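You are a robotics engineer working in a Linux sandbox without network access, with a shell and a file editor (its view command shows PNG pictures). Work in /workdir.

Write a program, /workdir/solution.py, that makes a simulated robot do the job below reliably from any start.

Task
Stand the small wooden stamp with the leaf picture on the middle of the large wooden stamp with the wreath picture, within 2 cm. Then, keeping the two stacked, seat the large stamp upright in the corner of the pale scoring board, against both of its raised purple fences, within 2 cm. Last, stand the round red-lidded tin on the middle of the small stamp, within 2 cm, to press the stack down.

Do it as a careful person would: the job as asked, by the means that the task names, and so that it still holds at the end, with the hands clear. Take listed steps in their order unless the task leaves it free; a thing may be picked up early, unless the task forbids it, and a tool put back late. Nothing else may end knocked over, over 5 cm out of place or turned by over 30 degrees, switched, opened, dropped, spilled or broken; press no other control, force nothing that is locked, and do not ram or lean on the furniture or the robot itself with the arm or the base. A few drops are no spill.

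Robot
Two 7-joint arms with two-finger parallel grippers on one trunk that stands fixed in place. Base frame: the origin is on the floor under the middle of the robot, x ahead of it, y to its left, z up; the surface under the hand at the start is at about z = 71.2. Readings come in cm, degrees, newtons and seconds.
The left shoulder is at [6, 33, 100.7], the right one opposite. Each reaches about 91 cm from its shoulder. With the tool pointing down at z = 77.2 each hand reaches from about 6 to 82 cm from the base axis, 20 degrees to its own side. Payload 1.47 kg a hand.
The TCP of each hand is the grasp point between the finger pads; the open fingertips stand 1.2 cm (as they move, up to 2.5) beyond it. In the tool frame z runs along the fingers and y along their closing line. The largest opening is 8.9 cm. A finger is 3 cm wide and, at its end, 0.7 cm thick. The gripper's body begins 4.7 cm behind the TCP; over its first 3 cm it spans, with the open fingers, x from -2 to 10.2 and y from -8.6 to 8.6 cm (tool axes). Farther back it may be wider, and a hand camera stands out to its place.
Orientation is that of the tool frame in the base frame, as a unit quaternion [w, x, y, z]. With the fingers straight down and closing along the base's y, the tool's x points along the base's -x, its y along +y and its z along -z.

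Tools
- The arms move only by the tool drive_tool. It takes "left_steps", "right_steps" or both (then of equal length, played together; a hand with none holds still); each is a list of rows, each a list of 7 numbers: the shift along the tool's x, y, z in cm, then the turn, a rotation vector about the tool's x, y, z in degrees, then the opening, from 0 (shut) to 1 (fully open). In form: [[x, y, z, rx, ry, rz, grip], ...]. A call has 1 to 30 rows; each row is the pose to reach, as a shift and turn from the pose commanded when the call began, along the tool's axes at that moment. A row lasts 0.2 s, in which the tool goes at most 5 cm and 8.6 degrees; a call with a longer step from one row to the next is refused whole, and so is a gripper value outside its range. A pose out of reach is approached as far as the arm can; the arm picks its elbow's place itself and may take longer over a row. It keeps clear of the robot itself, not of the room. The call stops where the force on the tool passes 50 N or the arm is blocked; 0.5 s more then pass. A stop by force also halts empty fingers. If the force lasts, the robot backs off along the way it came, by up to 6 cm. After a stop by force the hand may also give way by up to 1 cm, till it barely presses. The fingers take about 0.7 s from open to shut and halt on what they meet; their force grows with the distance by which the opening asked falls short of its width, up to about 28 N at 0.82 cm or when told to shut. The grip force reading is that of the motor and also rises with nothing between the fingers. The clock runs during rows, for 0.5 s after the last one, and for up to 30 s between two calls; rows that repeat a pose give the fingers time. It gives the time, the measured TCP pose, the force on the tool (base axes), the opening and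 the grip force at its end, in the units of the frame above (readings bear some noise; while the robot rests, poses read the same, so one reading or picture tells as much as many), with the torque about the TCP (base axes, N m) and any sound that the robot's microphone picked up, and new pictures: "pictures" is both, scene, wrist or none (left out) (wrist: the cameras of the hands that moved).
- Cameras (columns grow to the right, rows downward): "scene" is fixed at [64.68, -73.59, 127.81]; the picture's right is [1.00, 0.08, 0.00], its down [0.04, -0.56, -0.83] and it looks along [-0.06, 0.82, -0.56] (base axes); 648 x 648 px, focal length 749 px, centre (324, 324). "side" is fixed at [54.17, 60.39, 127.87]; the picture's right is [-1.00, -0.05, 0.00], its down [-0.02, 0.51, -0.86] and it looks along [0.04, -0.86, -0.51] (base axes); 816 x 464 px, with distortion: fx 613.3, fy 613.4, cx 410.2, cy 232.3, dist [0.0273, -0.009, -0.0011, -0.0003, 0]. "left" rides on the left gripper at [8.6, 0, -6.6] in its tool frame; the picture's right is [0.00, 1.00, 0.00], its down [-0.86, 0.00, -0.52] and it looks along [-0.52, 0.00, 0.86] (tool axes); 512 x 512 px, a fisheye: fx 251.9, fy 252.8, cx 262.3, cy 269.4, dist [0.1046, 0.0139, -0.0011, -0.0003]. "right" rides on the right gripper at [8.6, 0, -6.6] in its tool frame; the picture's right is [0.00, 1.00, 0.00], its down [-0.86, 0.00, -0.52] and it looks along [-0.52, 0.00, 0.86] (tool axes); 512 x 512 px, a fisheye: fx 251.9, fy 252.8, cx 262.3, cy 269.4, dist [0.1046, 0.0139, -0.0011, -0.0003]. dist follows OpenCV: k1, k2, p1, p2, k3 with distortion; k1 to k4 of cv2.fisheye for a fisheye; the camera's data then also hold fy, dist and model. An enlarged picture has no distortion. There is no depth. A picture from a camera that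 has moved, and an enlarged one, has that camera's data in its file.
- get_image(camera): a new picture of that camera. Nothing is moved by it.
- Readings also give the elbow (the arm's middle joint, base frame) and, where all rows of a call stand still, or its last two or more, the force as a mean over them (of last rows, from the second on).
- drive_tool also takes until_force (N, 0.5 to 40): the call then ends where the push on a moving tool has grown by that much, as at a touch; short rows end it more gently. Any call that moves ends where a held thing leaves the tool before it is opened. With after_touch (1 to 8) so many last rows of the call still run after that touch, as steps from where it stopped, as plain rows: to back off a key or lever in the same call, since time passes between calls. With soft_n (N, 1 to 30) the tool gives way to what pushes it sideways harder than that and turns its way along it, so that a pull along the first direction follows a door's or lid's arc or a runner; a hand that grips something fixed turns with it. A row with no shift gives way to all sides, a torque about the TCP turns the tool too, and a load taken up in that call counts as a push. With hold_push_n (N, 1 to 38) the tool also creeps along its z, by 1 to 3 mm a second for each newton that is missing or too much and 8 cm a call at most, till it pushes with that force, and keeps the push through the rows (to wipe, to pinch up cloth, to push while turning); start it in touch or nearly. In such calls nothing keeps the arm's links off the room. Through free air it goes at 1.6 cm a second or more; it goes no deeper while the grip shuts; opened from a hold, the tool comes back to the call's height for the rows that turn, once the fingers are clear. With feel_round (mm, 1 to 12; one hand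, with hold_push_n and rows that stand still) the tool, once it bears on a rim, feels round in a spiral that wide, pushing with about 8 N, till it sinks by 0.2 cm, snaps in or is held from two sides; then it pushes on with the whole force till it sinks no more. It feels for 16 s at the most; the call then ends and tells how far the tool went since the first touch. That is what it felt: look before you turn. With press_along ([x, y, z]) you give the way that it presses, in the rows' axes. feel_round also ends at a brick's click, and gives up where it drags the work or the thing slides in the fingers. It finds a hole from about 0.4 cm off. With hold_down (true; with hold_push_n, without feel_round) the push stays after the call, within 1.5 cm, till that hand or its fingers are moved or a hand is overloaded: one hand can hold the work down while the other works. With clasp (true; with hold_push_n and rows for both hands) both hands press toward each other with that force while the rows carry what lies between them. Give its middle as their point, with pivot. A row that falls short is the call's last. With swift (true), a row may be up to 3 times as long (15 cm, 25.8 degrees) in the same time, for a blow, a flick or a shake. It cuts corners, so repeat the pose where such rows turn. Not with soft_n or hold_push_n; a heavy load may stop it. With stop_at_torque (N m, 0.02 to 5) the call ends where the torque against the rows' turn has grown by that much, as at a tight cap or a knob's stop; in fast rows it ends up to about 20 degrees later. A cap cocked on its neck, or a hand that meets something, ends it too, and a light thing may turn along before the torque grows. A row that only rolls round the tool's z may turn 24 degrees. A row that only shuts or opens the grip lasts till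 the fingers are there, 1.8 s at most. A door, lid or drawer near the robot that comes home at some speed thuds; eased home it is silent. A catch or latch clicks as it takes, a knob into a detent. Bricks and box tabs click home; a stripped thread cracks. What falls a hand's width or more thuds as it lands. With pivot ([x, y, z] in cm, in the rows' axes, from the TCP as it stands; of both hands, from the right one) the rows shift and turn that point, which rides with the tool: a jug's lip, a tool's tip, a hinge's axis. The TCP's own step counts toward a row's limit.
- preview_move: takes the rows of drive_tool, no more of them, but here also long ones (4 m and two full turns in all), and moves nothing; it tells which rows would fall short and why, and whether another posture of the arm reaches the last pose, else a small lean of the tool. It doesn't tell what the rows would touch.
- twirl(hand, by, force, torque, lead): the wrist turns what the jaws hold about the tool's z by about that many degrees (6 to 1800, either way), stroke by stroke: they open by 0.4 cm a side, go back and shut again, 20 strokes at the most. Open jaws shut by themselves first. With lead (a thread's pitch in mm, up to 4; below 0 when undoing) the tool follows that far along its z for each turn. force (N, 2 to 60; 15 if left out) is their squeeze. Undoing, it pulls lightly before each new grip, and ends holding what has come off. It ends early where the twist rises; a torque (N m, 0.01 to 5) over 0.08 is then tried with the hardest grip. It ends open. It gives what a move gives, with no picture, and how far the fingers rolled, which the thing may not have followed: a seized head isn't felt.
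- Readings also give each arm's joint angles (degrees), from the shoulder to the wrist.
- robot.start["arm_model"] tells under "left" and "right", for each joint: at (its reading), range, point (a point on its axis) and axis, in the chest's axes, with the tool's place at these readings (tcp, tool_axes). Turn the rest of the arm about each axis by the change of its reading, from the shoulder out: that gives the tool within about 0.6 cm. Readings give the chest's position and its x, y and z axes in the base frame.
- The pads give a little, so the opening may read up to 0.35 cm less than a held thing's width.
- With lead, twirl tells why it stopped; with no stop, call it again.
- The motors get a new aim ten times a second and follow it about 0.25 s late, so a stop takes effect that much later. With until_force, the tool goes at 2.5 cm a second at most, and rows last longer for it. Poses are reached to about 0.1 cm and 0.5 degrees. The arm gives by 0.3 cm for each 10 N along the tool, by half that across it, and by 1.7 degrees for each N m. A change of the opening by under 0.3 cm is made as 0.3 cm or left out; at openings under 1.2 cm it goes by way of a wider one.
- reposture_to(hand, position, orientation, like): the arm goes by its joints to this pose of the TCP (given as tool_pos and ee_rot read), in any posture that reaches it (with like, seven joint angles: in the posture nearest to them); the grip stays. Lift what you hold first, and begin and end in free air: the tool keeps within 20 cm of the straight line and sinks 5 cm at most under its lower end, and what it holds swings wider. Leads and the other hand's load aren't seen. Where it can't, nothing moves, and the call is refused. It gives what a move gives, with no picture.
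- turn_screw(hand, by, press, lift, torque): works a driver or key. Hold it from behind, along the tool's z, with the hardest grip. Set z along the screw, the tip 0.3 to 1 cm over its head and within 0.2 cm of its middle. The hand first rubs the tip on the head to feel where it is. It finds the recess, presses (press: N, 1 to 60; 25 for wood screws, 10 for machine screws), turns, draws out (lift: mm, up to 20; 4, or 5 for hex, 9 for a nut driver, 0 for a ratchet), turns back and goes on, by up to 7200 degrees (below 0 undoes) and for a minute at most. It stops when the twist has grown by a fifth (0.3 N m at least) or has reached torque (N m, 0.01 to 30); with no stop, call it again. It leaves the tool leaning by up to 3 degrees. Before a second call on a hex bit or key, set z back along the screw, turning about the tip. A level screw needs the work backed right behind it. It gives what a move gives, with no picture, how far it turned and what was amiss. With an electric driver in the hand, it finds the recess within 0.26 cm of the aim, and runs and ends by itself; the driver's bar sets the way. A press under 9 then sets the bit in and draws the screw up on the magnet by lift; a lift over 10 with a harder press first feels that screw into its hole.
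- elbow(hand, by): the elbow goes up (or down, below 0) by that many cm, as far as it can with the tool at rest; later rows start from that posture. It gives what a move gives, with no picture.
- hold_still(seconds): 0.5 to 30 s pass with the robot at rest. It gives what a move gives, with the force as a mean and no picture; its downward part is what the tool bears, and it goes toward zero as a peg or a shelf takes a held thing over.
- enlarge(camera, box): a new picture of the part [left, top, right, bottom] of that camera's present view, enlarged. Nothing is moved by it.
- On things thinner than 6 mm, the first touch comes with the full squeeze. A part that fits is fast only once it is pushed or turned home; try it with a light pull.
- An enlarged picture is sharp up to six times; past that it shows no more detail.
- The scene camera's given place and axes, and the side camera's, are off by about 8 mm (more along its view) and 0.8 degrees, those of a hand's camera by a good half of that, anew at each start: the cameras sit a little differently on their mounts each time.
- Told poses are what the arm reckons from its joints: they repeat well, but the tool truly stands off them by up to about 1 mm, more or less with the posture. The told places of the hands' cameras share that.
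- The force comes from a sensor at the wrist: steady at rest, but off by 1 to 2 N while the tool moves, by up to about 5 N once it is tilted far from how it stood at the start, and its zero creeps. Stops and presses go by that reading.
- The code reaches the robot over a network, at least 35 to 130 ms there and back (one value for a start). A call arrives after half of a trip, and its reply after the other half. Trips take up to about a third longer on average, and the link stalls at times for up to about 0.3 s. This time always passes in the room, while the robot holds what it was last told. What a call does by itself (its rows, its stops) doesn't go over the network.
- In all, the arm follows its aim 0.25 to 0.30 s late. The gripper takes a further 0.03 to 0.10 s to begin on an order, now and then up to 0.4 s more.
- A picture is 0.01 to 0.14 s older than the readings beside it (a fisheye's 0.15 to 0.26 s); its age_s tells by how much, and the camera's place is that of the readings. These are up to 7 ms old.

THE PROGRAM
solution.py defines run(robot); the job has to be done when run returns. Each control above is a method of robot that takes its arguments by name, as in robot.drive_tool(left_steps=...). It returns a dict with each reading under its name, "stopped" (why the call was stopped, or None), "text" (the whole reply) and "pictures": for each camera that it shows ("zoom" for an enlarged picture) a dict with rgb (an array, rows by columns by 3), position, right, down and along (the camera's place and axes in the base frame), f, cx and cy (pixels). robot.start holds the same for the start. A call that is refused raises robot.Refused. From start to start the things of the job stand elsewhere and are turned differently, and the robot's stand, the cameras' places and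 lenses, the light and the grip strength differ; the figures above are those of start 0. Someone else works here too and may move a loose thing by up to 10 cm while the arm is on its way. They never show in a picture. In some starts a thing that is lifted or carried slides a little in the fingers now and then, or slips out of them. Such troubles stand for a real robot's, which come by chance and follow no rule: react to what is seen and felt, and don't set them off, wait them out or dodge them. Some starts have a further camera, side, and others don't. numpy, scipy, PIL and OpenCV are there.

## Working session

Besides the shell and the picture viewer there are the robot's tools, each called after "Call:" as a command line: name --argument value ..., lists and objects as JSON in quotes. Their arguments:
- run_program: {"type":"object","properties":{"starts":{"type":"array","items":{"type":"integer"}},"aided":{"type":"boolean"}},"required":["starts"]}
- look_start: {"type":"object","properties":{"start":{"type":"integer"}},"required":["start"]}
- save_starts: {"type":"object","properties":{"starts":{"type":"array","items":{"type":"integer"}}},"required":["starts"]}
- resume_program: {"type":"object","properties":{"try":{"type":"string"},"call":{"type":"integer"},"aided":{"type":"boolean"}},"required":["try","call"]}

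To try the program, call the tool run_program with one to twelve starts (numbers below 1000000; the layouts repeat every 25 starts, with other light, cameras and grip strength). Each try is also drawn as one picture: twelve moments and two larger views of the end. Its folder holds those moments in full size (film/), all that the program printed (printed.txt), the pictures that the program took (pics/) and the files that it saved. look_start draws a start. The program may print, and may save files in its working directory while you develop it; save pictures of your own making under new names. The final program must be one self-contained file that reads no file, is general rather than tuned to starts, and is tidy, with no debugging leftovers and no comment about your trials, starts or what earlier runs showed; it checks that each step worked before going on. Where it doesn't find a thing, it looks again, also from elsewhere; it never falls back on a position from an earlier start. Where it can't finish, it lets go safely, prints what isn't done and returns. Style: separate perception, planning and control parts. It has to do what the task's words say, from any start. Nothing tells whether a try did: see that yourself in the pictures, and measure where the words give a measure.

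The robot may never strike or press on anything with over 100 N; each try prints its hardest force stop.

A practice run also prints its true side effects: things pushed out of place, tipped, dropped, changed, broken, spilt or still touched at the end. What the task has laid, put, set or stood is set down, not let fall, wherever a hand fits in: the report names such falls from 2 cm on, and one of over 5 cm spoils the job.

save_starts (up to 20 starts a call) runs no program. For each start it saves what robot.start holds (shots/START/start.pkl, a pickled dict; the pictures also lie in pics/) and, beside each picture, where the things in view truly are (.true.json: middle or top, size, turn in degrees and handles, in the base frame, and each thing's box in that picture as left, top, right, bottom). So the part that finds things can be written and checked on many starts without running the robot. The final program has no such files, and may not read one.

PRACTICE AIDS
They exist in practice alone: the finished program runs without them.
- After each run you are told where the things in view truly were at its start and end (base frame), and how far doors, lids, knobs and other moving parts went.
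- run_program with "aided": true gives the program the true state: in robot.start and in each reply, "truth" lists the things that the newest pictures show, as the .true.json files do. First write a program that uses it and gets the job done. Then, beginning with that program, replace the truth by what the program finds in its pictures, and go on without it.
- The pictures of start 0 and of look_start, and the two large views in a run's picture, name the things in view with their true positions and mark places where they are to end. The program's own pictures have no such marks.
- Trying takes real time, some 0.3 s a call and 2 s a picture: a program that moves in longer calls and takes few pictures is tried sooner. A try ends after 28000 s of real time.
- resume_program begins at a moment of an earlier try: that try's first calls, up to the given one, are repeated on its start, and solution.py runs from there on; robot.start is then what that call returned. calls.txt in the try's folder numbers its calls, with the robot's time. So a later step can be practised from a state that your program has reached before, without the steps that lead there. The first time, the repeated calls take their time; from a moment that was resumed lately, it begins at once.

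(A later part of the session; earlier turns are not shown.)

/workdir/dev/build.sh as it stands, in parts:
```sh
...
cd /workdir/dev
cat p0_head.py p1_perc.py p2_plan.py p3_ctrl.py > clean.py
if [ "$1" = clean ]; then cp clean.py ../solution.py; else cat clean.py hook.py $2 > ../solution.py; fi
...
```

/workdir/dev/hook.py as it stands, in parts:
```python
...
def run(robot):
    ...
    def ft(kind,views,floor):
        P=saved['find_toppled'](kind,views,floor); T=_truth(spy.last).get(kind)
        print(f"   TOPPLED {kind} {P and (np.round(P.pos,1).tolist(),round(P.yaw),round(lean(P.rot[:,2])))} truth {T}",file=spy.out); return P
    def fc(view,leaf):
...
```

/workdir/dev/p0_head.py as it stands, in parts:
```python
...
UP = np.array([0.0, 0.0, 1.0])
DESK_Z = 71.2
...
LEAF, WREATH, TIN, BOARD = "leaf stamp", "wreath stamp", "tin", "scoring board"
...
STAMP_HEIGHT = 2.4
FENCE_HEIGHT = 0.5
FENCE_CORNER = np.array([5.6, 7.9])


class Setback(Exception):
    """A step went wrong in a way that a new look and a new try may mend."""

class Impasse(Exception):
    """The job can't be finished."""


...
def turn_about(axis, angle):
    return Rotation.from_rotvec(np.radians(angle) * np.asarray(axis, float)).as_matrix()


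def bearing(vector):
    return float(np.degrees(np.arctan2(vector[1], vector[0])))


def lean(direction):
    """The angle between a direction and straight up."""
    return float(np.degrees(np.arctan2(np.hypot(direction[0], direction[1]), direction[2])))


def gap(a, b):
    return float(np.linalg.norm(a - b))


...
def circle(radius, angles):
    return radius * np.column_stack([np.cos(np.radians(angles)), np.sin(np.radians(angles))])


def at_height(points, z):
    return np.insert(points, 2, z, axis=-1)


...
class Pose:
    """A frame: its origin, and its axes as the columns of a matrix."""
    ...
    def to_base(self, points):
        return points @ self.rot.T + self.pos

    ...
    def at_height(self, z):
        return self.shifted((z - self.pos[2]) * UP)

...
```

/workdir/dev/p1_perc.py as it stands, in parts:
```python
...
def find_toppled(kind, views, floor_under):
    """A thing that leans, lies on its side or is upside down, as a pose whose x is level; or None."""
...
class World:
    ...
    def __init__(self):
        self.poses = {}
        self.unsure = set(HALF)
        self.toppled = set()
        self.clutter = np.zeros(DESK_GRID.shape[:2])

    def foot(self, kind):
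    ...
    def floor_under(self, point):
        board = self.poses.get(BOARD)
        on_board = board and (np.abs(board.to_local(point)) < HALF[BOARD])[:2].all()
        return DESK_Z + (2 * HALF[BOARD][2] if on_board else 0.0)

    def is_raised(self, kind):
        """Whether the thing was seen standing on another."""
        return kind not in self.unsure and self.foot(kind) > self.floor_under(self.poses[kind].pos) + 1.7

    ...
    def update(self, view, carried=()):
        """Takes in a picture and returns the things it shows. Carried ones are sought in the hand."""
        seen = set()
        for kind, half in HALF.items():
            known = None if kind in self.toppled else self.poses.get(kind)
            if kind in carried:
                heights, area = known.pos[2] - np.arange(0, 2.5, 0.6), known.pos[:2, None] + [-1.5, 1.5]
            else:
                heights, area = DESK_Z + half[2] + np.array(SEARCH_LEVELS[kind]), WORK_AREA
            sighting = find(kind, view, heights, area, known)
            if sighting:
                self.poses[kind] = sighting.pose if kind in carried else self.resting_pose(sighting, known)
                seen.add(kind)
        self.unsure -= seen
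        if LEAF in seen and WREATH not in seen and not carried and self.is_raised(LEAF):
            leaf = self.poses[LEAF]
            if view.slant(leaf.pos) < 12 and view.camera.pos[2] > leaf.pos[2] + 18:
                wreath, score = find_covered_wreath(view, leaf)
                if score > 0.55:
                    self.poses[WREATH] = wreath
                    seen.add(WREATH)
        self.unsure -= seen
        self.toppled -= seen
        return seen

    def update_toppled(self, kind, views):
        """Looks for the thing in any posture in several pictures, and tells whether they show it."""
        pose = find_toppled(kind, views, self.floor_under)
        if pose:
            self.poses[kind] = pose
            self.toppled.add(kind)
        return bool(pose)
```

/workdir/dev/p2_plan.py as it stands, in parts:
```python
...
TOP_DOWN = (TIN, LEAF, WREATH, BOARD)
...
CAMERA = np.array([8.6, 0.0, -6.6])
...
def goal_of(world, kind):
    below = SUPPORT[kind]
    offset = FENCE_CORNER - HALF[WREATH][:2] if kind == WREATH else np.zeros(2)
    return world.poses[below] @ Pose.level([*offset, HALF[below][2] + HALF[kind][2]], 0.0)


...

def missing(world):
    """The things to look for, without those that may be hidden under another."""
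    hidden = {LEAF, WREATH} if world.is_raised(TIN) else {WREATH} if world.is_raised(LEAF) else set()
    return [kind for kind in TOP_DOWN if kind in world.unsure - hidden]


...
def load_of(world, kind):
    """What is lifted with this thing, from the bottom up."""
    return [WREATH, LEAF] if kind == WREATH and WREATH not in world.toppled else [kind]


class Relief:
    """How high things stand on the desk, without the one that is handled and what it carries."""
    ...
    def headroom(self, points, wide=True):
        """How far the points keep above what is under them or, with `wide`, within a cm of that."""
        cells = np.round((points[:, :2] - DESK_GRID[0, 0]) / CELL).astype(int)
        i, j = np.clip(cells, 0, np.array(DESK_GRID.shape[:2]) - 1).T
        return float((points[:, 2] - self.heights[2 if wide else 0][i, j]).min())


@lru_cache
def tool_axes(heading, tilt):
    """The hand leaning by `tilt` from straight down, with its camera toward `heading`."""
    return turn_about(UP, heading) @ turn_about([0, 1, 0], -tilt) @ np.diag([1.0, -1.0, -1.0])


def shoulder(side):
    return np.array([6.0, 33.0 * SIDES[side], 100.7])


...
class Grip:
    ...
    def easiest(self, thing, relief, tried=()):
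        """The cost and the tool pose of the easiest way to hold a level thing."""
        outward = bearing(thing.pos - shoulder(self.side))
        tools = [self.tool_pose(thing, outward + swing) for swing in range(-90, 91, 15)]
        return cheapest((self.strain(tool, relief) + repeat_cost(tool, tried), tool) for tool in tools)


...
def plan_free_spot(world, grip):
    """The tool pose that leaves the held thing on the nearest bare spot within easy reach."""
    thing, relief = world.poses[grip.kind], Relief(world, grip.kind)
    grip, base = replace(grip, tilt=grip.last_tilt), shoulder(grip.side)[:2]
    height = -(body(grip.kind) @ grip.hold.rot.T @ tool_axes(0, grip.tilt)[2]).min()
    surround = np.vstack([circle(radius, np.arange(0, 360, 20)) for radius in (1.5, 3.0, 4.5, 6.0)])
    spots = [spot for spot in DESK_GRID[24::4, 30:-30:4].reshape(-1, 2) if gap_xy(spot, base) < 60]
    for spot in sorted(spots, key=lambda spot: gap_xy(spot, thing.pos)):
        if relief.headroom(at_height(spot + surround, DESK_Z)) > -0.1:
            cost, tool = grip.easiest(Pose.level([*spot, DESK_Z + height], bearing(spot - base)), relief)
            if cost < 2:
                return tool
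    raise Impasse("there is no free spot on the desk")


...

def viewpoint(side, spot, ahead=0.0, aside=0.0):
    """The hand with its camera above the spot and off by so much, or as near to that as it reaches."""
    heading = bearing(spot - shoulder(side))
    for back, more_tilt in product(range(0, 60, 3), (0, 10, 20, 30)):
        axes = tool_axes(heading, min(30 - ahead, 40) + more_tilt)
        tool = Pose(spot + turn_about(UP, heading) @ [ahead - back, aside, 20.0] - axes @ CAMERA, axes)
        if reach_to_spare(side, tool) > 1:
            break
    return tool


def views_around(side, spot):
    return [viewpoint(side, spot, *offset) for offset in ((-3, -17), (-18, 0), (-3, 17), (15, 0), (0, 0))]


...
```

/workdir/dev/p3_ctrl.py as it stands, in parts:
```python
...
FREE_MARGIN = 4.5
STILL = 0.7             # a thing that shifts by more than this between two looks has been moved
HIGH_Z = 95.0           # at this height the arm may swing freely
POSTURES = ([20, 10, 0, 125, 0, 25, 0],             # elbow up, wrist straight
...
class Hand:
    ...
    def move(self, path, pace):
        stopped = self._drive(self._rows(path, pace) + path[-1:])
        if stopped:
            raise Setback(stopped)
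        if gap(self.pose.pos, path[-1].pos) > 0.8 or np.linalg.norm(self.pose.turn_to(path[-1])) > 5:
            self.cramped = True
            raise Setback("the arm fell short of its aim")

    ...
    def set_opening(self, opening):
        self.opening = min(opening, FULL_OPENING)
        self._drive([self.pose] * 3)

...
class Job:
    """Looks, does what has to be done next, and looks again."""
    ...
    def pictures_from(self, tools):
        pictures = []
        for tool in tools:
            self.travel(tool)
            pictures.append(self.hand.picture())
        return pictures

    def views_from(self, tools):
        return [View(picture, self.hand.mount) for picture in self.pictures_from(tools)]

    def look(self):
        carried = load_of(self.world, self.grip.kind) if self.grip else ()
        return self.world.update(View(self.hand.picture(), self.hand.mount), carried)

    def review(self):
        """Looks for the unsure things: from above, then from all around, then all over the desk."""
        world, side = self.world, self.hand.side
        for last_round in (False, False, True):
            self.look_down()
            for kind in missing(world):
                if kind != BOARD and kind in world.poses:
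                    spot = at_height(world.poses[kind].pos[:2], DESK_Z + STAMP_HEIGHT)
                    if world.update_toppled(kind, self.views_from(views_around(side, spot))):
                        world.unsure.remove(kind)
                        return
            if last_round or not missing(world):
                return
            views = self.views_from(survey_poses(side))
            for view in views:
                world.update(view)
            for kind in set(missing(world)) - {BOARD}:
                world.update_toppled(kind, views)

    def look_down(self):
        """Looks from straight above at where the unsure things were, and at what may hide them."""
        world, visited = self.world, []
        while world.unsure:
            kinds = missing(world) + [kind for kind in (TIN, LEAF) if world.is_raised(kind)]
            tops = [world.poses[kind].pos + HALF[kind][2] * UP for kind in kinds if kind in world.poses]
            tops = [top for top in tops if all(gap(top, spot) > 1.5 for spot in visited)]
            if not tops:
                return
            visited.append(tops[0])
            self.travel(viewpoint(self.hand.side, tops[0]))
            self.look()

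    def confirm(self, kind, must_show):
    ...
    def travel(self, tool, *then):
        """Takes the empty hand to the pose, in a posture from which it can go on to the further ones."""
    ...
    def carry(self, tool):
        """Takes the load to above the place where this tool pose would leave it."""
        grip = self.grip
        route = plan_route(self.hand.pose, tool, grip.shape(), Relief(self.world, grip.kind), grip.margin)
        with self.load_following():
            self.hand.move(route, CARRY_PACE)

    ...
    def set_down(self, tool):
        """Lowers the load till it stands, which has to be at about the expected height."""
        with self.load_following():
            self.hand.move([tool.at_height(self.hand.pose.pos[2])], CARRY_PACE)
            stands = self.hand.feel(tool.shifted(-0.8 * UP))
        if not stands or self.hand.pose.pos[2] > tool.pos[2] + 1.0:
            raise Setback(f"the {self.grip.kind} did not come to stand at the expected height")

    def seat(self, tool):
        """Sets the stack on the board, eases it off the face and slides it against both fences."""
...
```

```bash
cd /workdir; python dev/summ.py runs/012_start* | cut -c1-200; sed -n 17,24p runs/007_start8/calls.txt | cut -c1-100; echo; sed -n 42,48p runs/007_start7/calls.txt | cut -c1-100
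```

```text
012_start1 77 calls; L-W [-0.1, -0.1, -0.0] W-seat [0.1, 0.1, 0.1] T-L [0.1, 0.1, -0.0] dB [0.3, 0.2] el 103 lR 30>30 -18>14; wR 45>45 14>0; tR 40>40 -40>20 rep1 cov0.95,0.93
012_start10 75 calls; L-W [0.0, 0.0, -0.0] W-seat [0.1, 0.1, 0.1] T-L [0.0, -0.1, -0.0] dB [0.4, 0.2] el 104 lR 30>30 -16>10; wR 35>35 10>-0; tR 35>35 11>24 rep1 cov0.99,0.97
012_start12 118 calls; L-W [0.0, 0.0, -0.0] W-seat [0.1, 0.1, 0.1] T-L [0.0, 0.0, -0.0] dB [0.1, 0.3] el 107 lR 30>30 56>18; lR 30>30 58>18; wR 30>30 18>0; tR 30>30 6>17; tR 30>30 9>17; tR 30>30 14>17
      > Setback: the leaf stamp is not where it was.
      > Setback: stopped in row 9 (right hand): the held thing left the tool; the commanded pose is now the measured one.
      > Setback: stopped in row 10 (right hand): the held thing left the tool; the commanded pose is now the measured one.
012_start13 76 calls; L-W [0.1, 0.0, -0.0] W-seat [0.1, 0.1, 0.1] T-L [0.0, 0.1, -0.0] dB [0.4, 0.1] el 109 lR 30>30 31>13; wR 30>30 13>0; tR 30>30 11>22 rep1 cov0.99,0.94
012_start14 86 calls; L-W [0.0, 0.0, -0.0] W-seat [-0.0, 0.0, 0.1] T-L [0.1, 0.2, -0.0] dB [0.4, 0.2] el 109 lR 30>30 54>24; lR 30>30 51>24; wR 30>30 25>0; tR 30>30 7>23 rep1 cov0.97,0.99
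      > Setback: the leaf stamp is not where it was.
      BAD look 20 pick_up>confirm>look  leaf [53.1, 2.8, 72.4] e=[-3.2, -3.0, 0.0] y=2 BAD
012_start15 89 calls; L-W [-0.1, 0.0, -0.0] W-seat [0.1, 0.0, 0.1] T-L [-0.1, -0.1, -0.0] dB [0.2, 0.1] el 110 lR 30>30 66>-15; lR 30>30 44>-15; wR 30>30 -15>-0; tR 30>30 10>19 rep1 cov1.00,1.00
      > Setback: stopped in row 11 (right hand): the held thing left the tool; the commanded pose is now the measured one.
012_start5 76 calls; L-W [-0.1, 0.1, -0.0] W-seat [0.1, 0.1, 0.1] T-L [0.1, 0.1, -0.0] dB [0.3, 0.4] el 112 lR 30>30 36>29; wR 30>30 30>1; tR 30>30 4>16 rep1 cov1.00,0.99
012_start9 86 calls; L-W [0.0, -0.1, -0.0] W-seat [0.1, 0.1, 0.1] T-L [0.2, 0.1, -0.0] dB [0.3, 0.2] el 109 lR 30>30 61>70; lR 30>30 61>70; wR 30>30 71>0; tR 30>30 6>22 rep1 cov0.98,0.99
      > Setback: the leaf stamp is not where it was.
17 35.8 s drive_tool
18 37.8 s drive_tool
19 39.2 s drive_tool
20 41.2 s drive_tool
21 43.0 s drive_tool
22 43.0 s get_image
23 47.3 s drive_tool
24 47.4 s get_image

42 88.8 s drive_tool
43 91.3 s drive_tool
44 92.7 s drive_tool
45 94.8 s drive_tool
46 96.2 s drive_tool
47 96.2 s get_image
48 99.8 s drive_tool
```

Call:
resume_program --try "007_start8" --call 20 --aided true

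```text
start 8: the program ran to its end; ended at 507 s after 307 calls; force stops 0; side effects: none; picture: runs/013_start8/film.png
truly, at the start (base frame, cm): leaf stamp middle [61.7, 4.2, 72.4], turned -156.0 degrees; wreath stamp middle [58.6, -10.3, 72.4], turned 29.0 degrees; scoring board face top [70.0, -10.0, 72.4], turned -90.0 degrees; sealed brads tin middle [48.1, -21.8, 73.0], turned -65.0 degrees; sealed ink pad middle [70.0, 15.0, 72.1], turned -90.0 degrees; scoring board middle [70.0, -10.0, 72.0], turned -90.0 degrees; middle desk unit top drawer middle [58.4, 40.5, 60.3], slid to 0.0 (shut 0.0, open 31.3)
truly, at the end (base frame, cm): leaf stamp middle [73.6, -4.3, 76.1], turned 90.0 degrees; wreath stamp middle [73.6, -4.2, 73.7], turned 0.0 degrees; scoring board face top [70.2, -9.9, 72.4], turned -90.0 degrees; sealed brads tin middle [73.7, -4.2, 79.1], turned -56.0 degrees; scoring board middle [70.2, -9.9, 72.0], turned -90.0 degrees; sealed ink pad middle [70.0, 15.0, 72.1], turned -90.0 degrees
truly, parts that move: middle desk unit top drawer slides from 0 (shut) to 313 (open) mm: 0 at the start, 0 to 0 on the way, 0 at the end; middle desk unit second drawer slides from 0 (shut) to 313 (open) mm: 0 at the start, 0 to 0 on the way, 0 at the end
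Putting the leaf stamp aside.
Setback: the fingers did not take the leaf stamp.
Putting the leaf stamp aside.
Putting the leaf stamp aside.
Setback: the fingers did not take the leaf stamp.
Putting the leaf stamp aside.
Setback: stopped in row 6 (right hand): the held thing left the tool; the commanded pose is now the measured one.
Setback: stopped in row 16 (right hand): the held thing left the tool; the commanded pose is now the measured one.
All three steps are done.
```

Call:
resume_program --try "007_start7" --call 45 --aided true

```text
start 7: the program ran to its end; ended at 1016 s after 660 calls; force stops 0; side effects: none; picture: runs/014_start7/film.png
truly, at the start (base frame, cm): leaf stamp middle [68.8, 6.3, 72.4], turned -152.0 degrees; wreath stamp middle [64.4, -7.4, 72.4], turned 98.0 degrees; scoring board face top [78.4, -10.0, 72.4], turned -90.0 degrees; sealed brads tin middle [81.3, -25.0, 73.0], turned 90.0 degrees; sealed ink pad middle [78.4, 15.0, 72.1], turned -90.0 degrees
truly, at the end (base frame, cm): leaf stamp middle [62.9, -17.0, 72.4], turned 106.0 degrees; wreath stamp middle [59.0, -6.9, 72.4], turned -64.0 degrees; scoring board face top [78.0, -9.7, 72.4], turned -88.0 degrees; sealed brads tin middle [81.3, -25.0, 73.0], turned 90.0 degrees; scoring board middle [78.0, -9.7, 72.0], turned -88.0 degrees; sealed ink pad middle [78.4, 15.0, 72.1], turned -90.0 degrees; thick leather planner middle [68.5, -57.5, 75.4], turned -93.0 degrees; thin leather planner middle [67.0, -58.0, 72.5], turned -91.0 degrees
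truly, parts that move: middle desk unit top drawer slides from 0 (shut) to 313 (open) mm: 0 at the start, 0 to 0 on the way, 0 at the end; middle desk unit second drawer slides from 0 (shut) to 313 (open) mm: 0 at the start, 0 to 0 on the way, 0 at the end
Putting the leaf stamp aside.
Putting the leaf stamp aside.
Setback: the leaf stamp does not sit in the hand as it should.
Setback: the leaf stamp is not where it was.
Setback: the fingers met something on their way around the leaf stamp.
Setback: the leaf stamp is not where it was.
Putting the leaf stamp aside.
Setback: the leaf stamp is not where it was.
Setback: the leaf stamp is not where it was.
Setback: the leaf stamp is not where it was.
Setback: the leaf stamp is not where it was.
Putting the leaf stamp aside.
Setback: the leaf stamp is not where it was.
Putting the leaf stamp aside.
Setback: the leaf stamp is not where it was.
Setback: the leaf stamp is not where it was.
Putting the leaf stamp aside.
Setback: the leaf stamp is not where it was.
Putting the leaf stamp aside.
Setback: the leaf stamp is not where it was.
Setback: the leaf stamp is not where it was.
Setback: stopped in row 5 (right hand): the held thing left the tool; the commanded pose is now the measured one.
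Putting the leaf stamp aside.
Setback: the leaf stamp is not where it was.
Putting the leaf stamp aside.
Setback: the leaf stamp is not where it was.
Putting the leaf stamp aside.
Putting the wreath stamp aside.
Not done: stand the leaf stamp on the wreath stamp; seat the stack in the corner of the scoring board; stand the tin on the leaf stamp.
```

```bash
cd /workdir; cat > dev/short.py <<'E'
import sys,re
for l in open(sys.argv[1]+'/trace.txt').read().split('\n')[:10000]:
    if not l: continue
    if 'PLAN' in l or 'TOPPLED' in l: print(l[:150].replace('array',''))
    elif 'look' in l.split(':')[0] and l.startswith('   '):
        parts=[p for p in l.split(':',1)[1].split('|') if re.search(sys.argv[2] if len(sys.argv)>2 else 'leaf|wrea',p)]
        if parts and ('survey' not in l or 'BAD' in l): print('   ',l.split()[1],l.split()[2][-22:],'|'.join(parts))
    elif 'set_opening' in l or 'stopped' in l: print(re.sub(r' F=.*el=\[[^\]]*\]','',l)[:130])
E
python dev/short.py runs/013_start8 | head -50
```

```text
    33 ws_from>pictures_from:  wrea [58.7, -10.3, 72.4] e=[0.1, 0.0, 0.0] y=-0 
    33 ws_from>pictures_from:  wrea [58.7, -10.3, 72.4] e=[0.1, 0.0, 0.0] y=-0 
    33 ws_from>pictures_from:  wrea [58.6, -10.2, 72.4] e=[0.0, 0.1, 0.0] y=-0
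    33 ws_from>pictures_from:  wrea [58.6, -10.2, 72.4] e=[0.0, 0.1, 0.0] y=-0
   TOPPLED leaf stamp ([64.7, 2.5, 73.1], 123, 96) truth (([64.7,  2.4, 73. ]), -151.0, 90)
    36 review>look_down>look:  wrea [58.7, -10.3, 72.4] e=[0.1, 0.0, 0.0] y=-0
   TOPPLED leaf stamp ([63.2, 1.5, 75.4], 119, 90) truth (([64.7,  2.4, 73. ]), -151.0, 90)
   PLAN leaf right 25>30 h 28>35 to [54.6, 0.7, 74.8]
59 put_aside>pick_up>set_opening t=128.5 r p=[62.84, 1.39, 77.18] o=2.69 g=0.0 
60 free_hand>let_go>set_opening t=130.1 r p=[62.84, 1.39, 77.18] o=5.41 g=0.1 
    64 review>look_down>look:  wrea [58.7, -10.4, 72.4] e=[0.1, -0.1, 0.0] y=-0 
    67 review>look_down>look:  wrea [58.7, -10.3, 72.4] e=[0.1, -0.0, 0.0] y=-1
   TOPPLED leaf stamp None truth (([64.7,  2.4, 73. ]), -151.0, 90)
    97 ws_from>pictures_from:  wrea [58.6, -10.3, 72.4] e=[0.0, -0.0, 0.0] y=-1 
    97 ws_from>pictures_from:  wrea [58.6, -10.3, 72.4] e=[0.0, -0.0, 0.0] y=-1 
    97 ws_from>pictures_from:  wrea [58.7, -10.4, 72.4] e=[0.1, -0.1, 0.0] y=-0
    97 ws_from>pictures_from:  wrea [58.7, -10.4, 72.4] e=[0.1, -0.1, 0.0] y=-0
   TOPPLED leaf stamp ([64.7, 2.4, 73.1], 123, 96) truth (([64.7,  2.4, 73. ]), -151.0, 90)
    100 review>look_down>look:  wrea [58.7, -10.3, 72.4] e=[0.1, -0.0, 0.0] y=-0
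   TOPPLED leaf stamp None truth (([64.7,  2.4, 73. ]), -151.0, 90)
    130 ws_from>pictures_from:  wrea [58.7, -10.3, 72.4] e=[0.1, -0.0, 0.0] y=-0 
    130 ws_from>pictures_from:  wrea [58.7, -10.3, 72.4] e=[0.1, -0.0, 0.0] y=-0 
    130 ws_from>pictures_from:  wrea [58.7, -10.4, 72.4] e=[0.1, -0.1, 0.0] y=-0
    130 ws_from>pictures_from:  wrea [58.7, -10.4, 72.4] e=[0.1, -0.1, 0.0] y=-0
   TOPPLED leaf stamp ([59.4, -10.0, 72.4], 46, 0) truth (([64.7,  2.4, 73. ]), -151.0, 90)
    133 review>look_down>look:  wrea [58.7, -10.4, 72.4] e=[0.1, -0.1, 0.0] y=-0 
   TOPPLED leaf stamp ([64.8, 2.3, 73.1], 119, 94) truth (([64.7,  2.4, 73. ]), -151.0, 90)
   PLAN leaf right -25>60 h 119>35 to [53.6, 0.0, 74.5]
153 put_aside>pick_up>set_opening t=246.4 r p=[64.26, 3.35, 74.89] o=2.4 g=21.7 
157 put_aside>leave_on_free_spot>set_down>feel t=262.3 r p=[53.57, 0.05, 74.54] o=2.4 g=21.9 stopped in row 23 (right hand): the f
158 put_aside>let_go>set_opening t=263.7 r p=[53.57, 0.04, 74.54] o=4.2 g=0.1 
    162 review>look_down>look:  wrea [58.7, -10.4, 72.4] e=[0.1, -0.1, 0.0] y=-0 
    165 review>look_down>look:  wrea [58.6, -10.3, 72.4] e=[0.0, -0.0, 0.0] y=-0
   TOPPLED leaf stamp ([56.0, 1.6, 73.0], 34, 92) truth (([55.9,  1.8, 73. ]), -145.0, 90)
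   PLAN leaf right -25>60 h -56>35 to [53.6, 0.0, 74.5]
185 put_aside>pick_up>set_opening t=297.5 r p=[56.98, 0.19, 74.91] o=2.75 g=0.1 
186 free_hand>let_go>set_opening t=298.9 r p=[56.98, 0.19, 74.91] o=5.44 g=0.0 
    190 review>look_down>look:  wrea [58.7, -10.5, 72.4] e=[0.1, -0.2, 0.0] y=-1 
    193 review>look_down>look:  wrea [58.7, -10.3, 72.4] e=[0.1, -0.0, 0.0] y=-1
   TOPPLED leaf stamp ([50.0, 2.7, 73.0], 30, 90) truth (([49.8,  2.7, 73. ]), -147.0, 90)
   PLAN leaf right 60>-25 h 120>39 to [52.1, 3.9, 74.8]
213 put_aside>pick_up>set_opening t=333.2 r p=[51.08, 0.88, 74.6] o=3.6 g=23.9 
217 put_aside>leave_on_free_spot>set_down>feel t=349.1 r p=[52.16, 3.88, 74.88] o=3.6 g=23.8 stopped in row 23 (right hand): the f
218 put_aside>let_go>set_opening t=350.5 r p=[52.16, 3.88, 74.88] o=5.41 g=0.1 
    222 review>look_down>look:  wrea [58.6, -10.3, 72.4] e=[0.0, 0.0, 0.0] y=-0 | leaf [51.1, 3.1, 72.4] e=[0.0, -0.0, 0.0] y=-0 
   PLAN leaf right 30>30 h 39>29 to [58.1, -10.5, 77.2]
    225 pick_up>confirm>look:  wrea [58.7, -10.2, 72.4] e=[0.1, 0.1, 0.0] y=-0 | leaf [51.2, 3.2, 72.4] e=[0.1, 0.1, 0.0] y=-0
    228 pick_up>confirm>look:  leaf [51.2, 3.1, 72.4] e=[0.1, 0.0, 0.0] y=-0
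229 pick_up>set_opening t=368.9 r p=[50.76, 2.76, 74.85] o=3.6 g=21.8 
230 bring_over_goal>carry>move t=370.6 r p=[50.95, -1.63, 77.05] o=2.69 g=0.1 stopped in row 6 (right hand): the held thing left t
```

```bash
cd /workdir; python dev/short.py runs/014_start7 | head -75
```

```text
    18 >survey>pictures_from:  wrea [68.5, -6.2, 74.3] e=[-1.0, 0.0, 1.3] y=-1 tilt20 BAD
    18 >survey>pictures_from:  wrea [68.8, -6.3, 73.9] e=[-0.7, -0.1, 0.9] y=-0 tilt20 BAD
    33 ws_from>pictures_from:  wrea [68.5, -6.1, 74.3] e=[-1.0, 0.1, 1.3] y=-1 tilt20 BAD
    33 ws_from>pictures_from:  wrea [68.8, -6.3, 73.8] e=[-0.7, -0.1, 0.8] y=-0 tilt20 BAD
   TOPPLED leaf stamp ([76.7, -5.3, 73.6], 39, 180) truth (([76.8, -5.2, 73.6]), 38.0, 180)
   TOPPLED leaf stamp ([76.8, -5.3, 73.6], 39, 180) truth (([76.8, -5.2, 73.6]), 38.0, 180)
   PLAN leaf right 55>-25 h 39>18 to [62.9, -14.4, 74.8]
56 put_aside>pick_up>set_opening t=170.4 r p=[75.9, -6.08, 75.91] o=3.6 g=22.7 
60 put_aside>leave_on_free_spot>set_down>feel t=184.5 r p=[62.94, -14.35, 74.82] o=3.6 g=23.3 stopped in row 25 (right hand): the 
61 put_aside>let_go>set_opening t=186.2 r p=[62.94, -14.35, 74.82] o=5.4 g=0.0 
    71 review>look_down>look:  wrea [69.1, -6.3, 72.4] e=[-0.4, -0.1, -0.6] y=0 tilt20 
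   TOPPLED leaf stamp ([61.3, -15.0, 73.1], -72, 93) truth (([ 61.3, -14.9,  73. ]), -162.0, 90)
   PLAN leaf right 60>-25 h 18>18 to [62.3, -14.6, 74.8]
91 put_aside>pick_up>set_opening t=220.9 r p=[59.43, -15.61, 74.57] o=3.6 g=22.3 
95 put_aside>leave_on_free_spot>set_down>feel t=235.2 r p=[62.29, -14.56, 74.67] o=3.6 g=22.3 stopped in row 26 (right hand): the 
96 put_aside>let_go>set_opening t=236.6 r p=[62.29, -14.56, 74.67] o=5.4 g=0.0 
    103 review>look_down>look:  leaf [61.2, -15.0, 72.4] e=[0.1, -0.1, 0.0] y=-0 
    106 review>look_down>look:  wrea [69.1, -6.3, 72.4] e=[-0.4, -0.1, -0.6] y=0 tilt20 | leaf [61.1, -15.0, 72.4] e=[-0.0, -0.1, 0.0] y=-0
   PLAN leaf right 15>15 h 18>4 to [68.8, -6.3, 77.1]
    109 pick_up>confirm>look:  leaf [61.2, -15.0, 72.4] e=[0.1, -0.1, 0.0] y=-0
    112 pick_up>confirm>look:  leaf [61.1, -15.0, 72.4] e=[0.0, -0.1, 0.0] y=-0
113 pick_up>set_opening t=259.6 r p=[60.84, -15.11, 74.66] o=3.6 g=22.5 
    115 _goal>check_load>look:  wrea [69.3, -6.3, 72.4] e=[-0.2, -0.1, -0.6] y=0 tilt20 | leaf? [61.1, -6.8, 74.6] e=[0.0, -0.0, 0.0] y=-1
118 free_hand>leave_on_free_spot>set_down>feel t=271.6 r p=[58.65, -7.14, 74.67] o=3.6 g=22.6 stopped in row 22 (right hand): the 
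119 free_hand>let_go>set_opening t=273.2 r p=[58.65, -7.14, 74.67] o=5.4 g=0.0 
    126 review>look_down>look:  wrea [68.6, -6.4, 74.0] e=[-0.9, -0.2, 1.0] y=-0 tilt20 BAD | leaf [58.9, -7.1, 72.4] e=[0.0, -0.1, 0.0] y=0
   PLAN leaf right 30>30 h 26>4 to [68.1, -6.4, 78.8]
    129 pick_up>confirm>look:  wrea [68.9, -6.3, 73.6] e=[-0.6, -0.1, 0.6] y=-1 tilt20 BAD | leaf [58.9, -7.1, 72.4] e=[0.0, -0.1, 0.0] y=-0
    132 pick_up>confirm>look:  leaf [58.9, -7.1, 72.4] e=[0.0, -0.1, 0.0] y=0
133 pick_up>set_opening t=293.5 r p=[58.37, -7.25, 74.77] o=3.6 g=23.2 
    135 _goal>check_load>look:  wrea [69.1, -6.4, 73.4] e=[-0.4, -0.2, 0.4] y=0 tilt20 | leaf [61.0, -6.9, 74.7] e=[0.1, -0.1, -0.0] y=-0
    137 _goal>check_load>look:  leaf [69.1, -6.4, 78.0] e=[0.1, -0.1, 0.0] y=-1
139 set_down>feel t=307.7 r p=[68.51, -6.28, 78.31] o=3.6 g=23.0 stopped in row 21 (right hand): the force on the tool changed by 
140 let_go>set_opening t=309.3 r p=[68.52, -6.28, 78.32] o=5.4 g=0.1 
    144 review>look_down>look:  wrea [69.6, -6.4, 72.4] e=[0.1, -0.2, -0.6] y=1 tilt20 | leaf [67.6, -6.7, 74.8] e=[-0.4, -0.1, -0.2] y=2 tilt20 
   PLAN leaf right 30>30 h 7>5 to [69.1, -6.4, 77.2]
    154 review>look_down>look:  wrea [69.6, -6.4, 72.4] e=[0.1, -0.2, -0.6] y=1 tilt20 | leaf [67.7, -6.7, 74.8] e=[-0.3, -0.1, -0.2] y=2 tilt20 
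   PLAN leaf right 30>30 h 97>5 to [69.1, -6.5, 77.2]
    157 pick_up>confirm>look:  leaf [67.7, -6.7, 74.8] e=[-0.3, -0.1, -0.2] y=2 tilt20
159 pick_up>feel t=336.4 r p=[67.85, -7.03, 77.49] o=5.4 g=0.4 stopped in row 13 (right hand): the force on the tool changed by as
    166 review>look_down>look:  wrea [69.6, -6.4, 72.4] e=[0.1, -0.2, -0.6] y=0 tilt20 | leaf [67.6, -6.6, 74.8] e=[-0.4, -0.0, -0.2] y=1 tilt20 
   PLAN leaf right 30>30 h 6>4 to [69.1, -6.4, 77.2]
    176 review>look_down>look:  wrea [69.6, -6.4, 72.4] e=[0.1, -0.2, -0.6] y=1 tilt20 | leaf [67.6, -6.6, 74.8] e=[-0.4, -0.0, -0.2] y=1 tilt20 
   PLAN leaf right 30>30 h 96>5 to [69.1, -6.4, 77.2]
    179 pick_up>confirm>look:  leaf [67.7, -6.7, 74.8] e=[-0.3, -0.1, -0.2] y=1 tilt20
    182 pick_up>confirm>look:  leaf [67.7, -6.6, 74.8] e=[-0.3, -0.1, -0.2] y=2 tilt19
183 pick_up>set_opening t=374.8 r p=[67.87, -7.24, 77.45] o=4.03 g=27.3 
    186 _goal>check_load>look:  wrea [69.0, -6.4, 73.3] e=[-0.5, -0.2, 0.3] y=0 tilt19 | leaf [61.6, -6.8, 74.1] e=[-0.1, 0.3, -0.5] y=2 tilt19
    188 _goal>check_load>look:  wrea [69.1, -6.4, 73.3] e=[-0.4, -0.2, 0.3] y=1 tilt19 | leaf [61.0, -6.8, 74.6] e=[-0.1, 0.3, -0.5] y=2 tilt19
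    190 _goal>check_load>look:  leaf [69.0, -6.4, 78.0] e=[-0.1, 0.3, -0.5] y=2 tilt19
192 set_down>feel t=396.6 r p=[68.57, -6.68, 78.7] o=3.64 g=23.2 stopped in row 23 (right hand): the force on the tool changed by 
193 let_go>set_opening t=398.1 r p=[68.58, -6.7, 78.71] o=5.44 g=0.0 
    200 review>look_down>look:  leaf [68.5, -6.5, 72.4] e=[-0.4, 0.0, -3.0] y=-2 tilt19 BAD 
   TOPPLED wreath stamp None truth (([69.5, -6.2, 73. ]), 90.0, 19)
    230 ws_from>pictures_from:  leaf [68.9, -6.1, 74.8] e=[-0.0, 0.4, -0.6] y=19 tilt19 
    230 ws_from>pictures_from:  leaf [68.0, -6.5, 76.7] e=[-0.9, 0.0, 1.3] y=2 tilt19 BAD
   PLAN leaf right 30>30 h 1>26 to [58.5, -7.2, 74.8]
    236 >pick_up>confirm>look:  leaf [68.1, -6.5, 72.4] e=[-0.8, -0.0, -3.0] y=-4 tilt19 BAD 
    243 review>look_down>look:  wrea [69.5, -6.3, 72.4] e=[-0.0, -0.1, -0.6] y=1 tilt19 | leaf [68.6, -6.5, 74.8] e=[-0.3, 0.0, -0.6] y=-2 tilt19
   PLAN wreath right 35>35 h 1>-0 to [81.2, -4.4, 75.9]
    246 pick_up>confirm>look:  leaf [67.8, -6.6, 72.4] e=[-1.1, -0.1, -3.0] y=-5 tilt19 BAD 
    253 review>look_down>look:  wrea [69.5, -6.4, 72.4] e=[0.0, -0.2, -0.6] y=2 tilt19 | leaf [68.7, -6.5, 74.8] e=[-0.2, -0.0, -0.6] y=-1 tilt19
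   PLAN wreath right 35>35 h 2>-0 to [81.3, -4.4, 75.9]
    256 pick_up>confirm>look:  leaf [67.7, -6.5, 72.4] e=[-1.2, -0.0, -3.0] y=-5 tilt19 BAD 
    263 review>look_down>look:  wrea [69.6, -6.5, 72.4] e=[0.1, -0.3, -0.6] y=2 tilt19 | leaf [68.8, -6.6, 74.8] e=[-0.1, -0.1, -0.6] y=-1 tilt19
   PLAN wreath right 35>35 h 2>-0 to [81.4, -4.6, 75.9]
    276 review>look_down>look:  leaf [68.4, -6.5, 72.4] e=[-0.5, -0.0, -3.0] y=-2 tilt19 BAD
   TOPPLED wreath stamp None truth (([69.5, -6.2, 73. ]), 90.0, 19)
    309 ws_from>pictures_from:  leaf [68.8, -6.2, 74.8] e=[-0.1, 0.3, -0.6] y=19 tilt19 
    309 ws_from>pictures_from:  leaf [68.0, -6.5, 76.6] e=[-0.9, 0.0, 1.2] y=2 tilt19 BAD
   PLAN leaf right 30>30 h 91>26 to [58.5, -7.2, 74.8]
    315 >pick_up>confirm>look:  leaf [68.6, -6.6, 74.8] e=[-0.3, -0.1, -0.6] y=-6 tilt19
    325 review>look_down>look:  leaf [68.4, -6.6, 72.4] e=[-0.5, -0.1, -3.0] y=-3 tilt19 BAD
   TOPPLED wreath stamp None truth (([69.5, -6.2, 73. ]), 90.0, 19)
    355 ws_from>pictures_from:  leaf [68.8, -6.1, 74.8] e=[-0.1, 0.4, -0.6] y=19 tilt19 
```

```bash
cd /workdir/dev; cp -r /workdir/dev /tmp/dev_ctx4a; python - <<'E'
def sub(f,a,b):
    s=open(f).read(); assert s.count(a)==1,(f,a,s.count(a)); open(f,'w').write(s.replace(a,b))
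sub('p0_head.py','''class Impasse(Exception):''','''class FellShort(Setback):
    """The arm did not get to where it was sent."""


class Impasse(Exception):''')
sub('p0_head.py','''FENCE_CORNER = np.array([5.6, 7.9])
''','''FENCE_CORNER = np.array([5.6, 7.9])
STILL = 0.7             # a thing that shifts by more than this between two looks has been moved
''')
sub('p3_ctrl.py','''STILL = 0.7             # a thing that shifts by more than this between two looks has been moved
''','')
sub('p3_ctrl.py','raise Setback("the arm fell short of its aim")','raise FellShort("the arm fell short of its aim")')
sub('p3_ctrl.py','''            self.travel(tool)
            pictures.append''','''            with suppress(FellShort):
                self.travel(tool)
            pictures.append''')
sub('p3_ctrl.py','''            self.travel(viewpoint(self.hand.side, tops[0]))
            self.look()
''','''            world.update(*self.views_from([viewpoint(self.hand.side, tops[0])]))
''')
sub('p3_ctrl.py','''            for kind in missing(world):
                if kind != BOARD and kind in world.poses:
                    spot = at_height(world.poses[kind].pos[:2], DESK_Z + STAMP_HEIGHT)
                    if world.update_toppled(kind, self.views_from(views_around(side, spot))):
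                        world.unsure.remove(kind)
                        return
''','''            for kind in uncovered(world):
                if kind != BOARD and kind in world.poses and (kind in world.unsure or may_lean(world, kind)):
                    spot = at_height(world.poses[kind].pos[:2], DESK_Z + STAMP_HEIGHT)
                    if world.update_toppled(kind, self.views_from(views_around(side, spot))):
                        world.unsure.discard(kind)
                        return
''')
sub('p3_ctrl.py','''            raise Setback(f"the {self.grip.kind} did not come to stand at the expected height")
''','''            raise Setback(f"the {self.grip.kind} did not come to stand at the expected height")
        self.world.settled.update({kind: self.world.poses[kind] for kind in load_of(self.world, self.grip.kind)})
''')
sub('p2_plan.py','''def missing(world):
    """The things to look for, without those that may be hidden under another."""
    hidden = {LEAF, WREATH} if world.is_raised(TIN) else {WREATH} if world.is_raised(LEAF) else set()
    return [kind for kind in TOP_DOWN if kind in world.unsure - hidden]
''','''def uncovered(world):
    """The things of the job, without those that may be hidden under another."""
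    hidden = {LEAF, WREATH} if world.is_raised(TIN) else {WREATH} if world.is_raised(LEAF) else set()
    return [kind for kind in TOP_DOWN if kind not in hidden]


def missing(world):
    return [kind for kind in uncovered(world) if kind in world.unsure]


def may_lean(world, kind):
    """Whether the thing has got, not by the hand, close to something on which it could lean."""
    pos = world.poses[kind].pos
    return (gap(pos, world.settled.get(kind, world.poses[kind]).pos) > STILL
            and not Relief(world, kind).is_bare(pos[:2], world.floor_under(pos), 4.5))
''')
sub('p2_plan.py','''        return float((points[:, 2] - self.heights[2 if wide else 0][i, j]).min())
''','''        return float((points[:, 2] - self.heights[2 if wide else 0][i, j]).min())

    def is_bare(self, spot, z, radius):
        """Whether nothing stands higher than z around the spot."""
        disc = np.vstack([circle(ring, np.arange(0, 360, 20)) for ring in np.linspace(0, radius, 5)])
        return self.headroom(at_height(spot + disc, z)) > -0.1
''')
sub('p2_plan.py','''    surround = np.vstack([circle(radius, np.arange(0, 360, 20)) for radius in (1.5, 3.0, 4.5, 6.0)])
''','')
sub('p2_plan.py','''        if relief.headroom(at_height(spot + surround, DESK_Z)) > -0.1:''','''        if relief.is_bare(spot, DESK_Z, 6.0):''')
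sub('p2_plan.py','''def viewpoint(side, spot, ahead=0.0, aside=0.0):
    """The hand with its camera above the spot and off by so much, or as near to that as it reaches."""
    heading = bearing(spot - shoulder(side))
    for back, more_tilt in product(range(0, 60, 3), (0, 10, 20, 30)):
        axes = tool_axes(heading, min(30 - ahead, 40) + more_tilt)
        tool = Pose(spot + turn_about(UP, heading) @ [ahead - back, aside, 20.0] - axes @ CAMERA, axes)
''','''def viewpoint(side, spot, swing=0.0, ahead=0.0):
    """The hand with its camera above the spot and so far ahead, or as near to that as it reaches."""
    outward = bearing(spot - shoulder(side))
    camera = spot + turn_about(UP, outward + swing) @ [ahead, 0.0, 20.0]
    for back, more_tilt in product(range(0, 60, 3), (0, 10, 20, 30)):
        axes = tool_axes(outward + swing, min(30 - ahead, 35) + more_tilt)
        tool = Pose(camera - back * turn_about(UP, outward)[:, 0] - axes @ CAMERA, axes)
''')
sub('p2_plan.py','''    return [viewpoint(side, spot, *offset) for offset in ((-3, -17), (-18, 0), (-3, 17), (15, 0), (0, 0))]
''','''    places = ((-55, -16), (-55, 14), (0, 14), (0, -16), (55, -16), (55, 14), (0, 0))
    return [viewpoint(side, spot, swing, ahead) for swing, ahead in places]
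''')
sub('p1_perc.py','''        self.toppled = set()
''','''        self.toppled = set()
        self.settled = {}       # where each thing was last known to stand level
''')
sub('p1_perc.py','''                seen.add(kind)
        self.unsure -= seen
        if LEAF''','''                self.settled.setdefault(kind, self.poses[kind])
                seen.add(kind)
        self.unsure -= seen
        if LEAF''')
sub('p1_perc.py','''        """Looks for the thing in any posture in several pictures, and tells whether they show it."""
        pose = find_toppled(kind, views, self.floor_under)
        if pose:
            self.poses[kind] = pose
            self.toppled.add(kind)
        return bool(pose)
''','''        """Looks for the thing in any posture in several pictures, and tells whether it is toppled."""
        pose = find_toppled(kind, views, self.floor_under)
        if kind not in self.unsure and not (pose and lean(pose.rot[:, 2]) > 6):
            self.settled[kind] = self.poses[kind]
            return False
        if pose:
            self.poses[kind] = pose
            self.toppled.add(kind)
        return bool(pose)
''')
E
cat > drop.py <<'E'

# ---- development: injected drops ----
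_bog=Job.bring_over_goal; _plan=[]
def prelude(spy):
    rng=np.random.default_rng(int(spy.start['pictures']['right']['rgb'].sum())%100003+_SALT)
    _plan[:]=[rng]+[(LEAF,WREATH,TIN,WREATH)[i] for i in rng.permutation(4)[:_NDROP]]
    spy.last_move=spy.start
def _dropping(self):
    rng=_plan[0]; kind=self.grip.kind; w=self.world
    if kind not in _plan[1:]: return _bog(self)
    _plan.remove(kind)
    goal=goal_of(w,kind); cost,tool=self.grip.easiest(goal,Relief(w,kind)); here=w.poses[kind].pos
    a=bearing(here-goal.pos)+rng.uniform(-50,50); B=w.poses[BOARD]; yaw=rng.uniform(-25,25)*(rng.random()<.5)
    if kind==WREATH: p=B.to_base(np.array([-7-rng.uniform(-.3,2.3),rng.uniform(-3,8),1.8]))
    else: p=goal.pos+turn_about(UP,a)@[rng.uniform(2.2,3.8) if kind==LEAF else rng.uniform(2,5),0,0]
    tool=Pose(tool.pos+p-goal.pos,turn_about(UP,yaw)@tool.rot)
    self.carry(tool); print('INJECT',kind,np.round(p-goal.pos,1).tolist())
    self.hand.set_opening(self.grip.width+.7)
    raise Setback('injected drop')
Job.bring_over_goal=_dropping
_SALT=0; _NDROP=2
E
python - <<'E'
s=open('/workdir/dev/hook.py').read()
s=s.replace("P=saved['find_toppled'](kind,views,floor);","P=saved['find_toppled'](kind,views,floor); ").replace('f"   TOPPLED {kind} ','f"   TOPPLED {spy.n} {len(views)} {kind} ')
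open('/workdir/dev/hook.py','w').write(s)
E
./build.sh dev drop.py
```

```text
1331 clean.py
```

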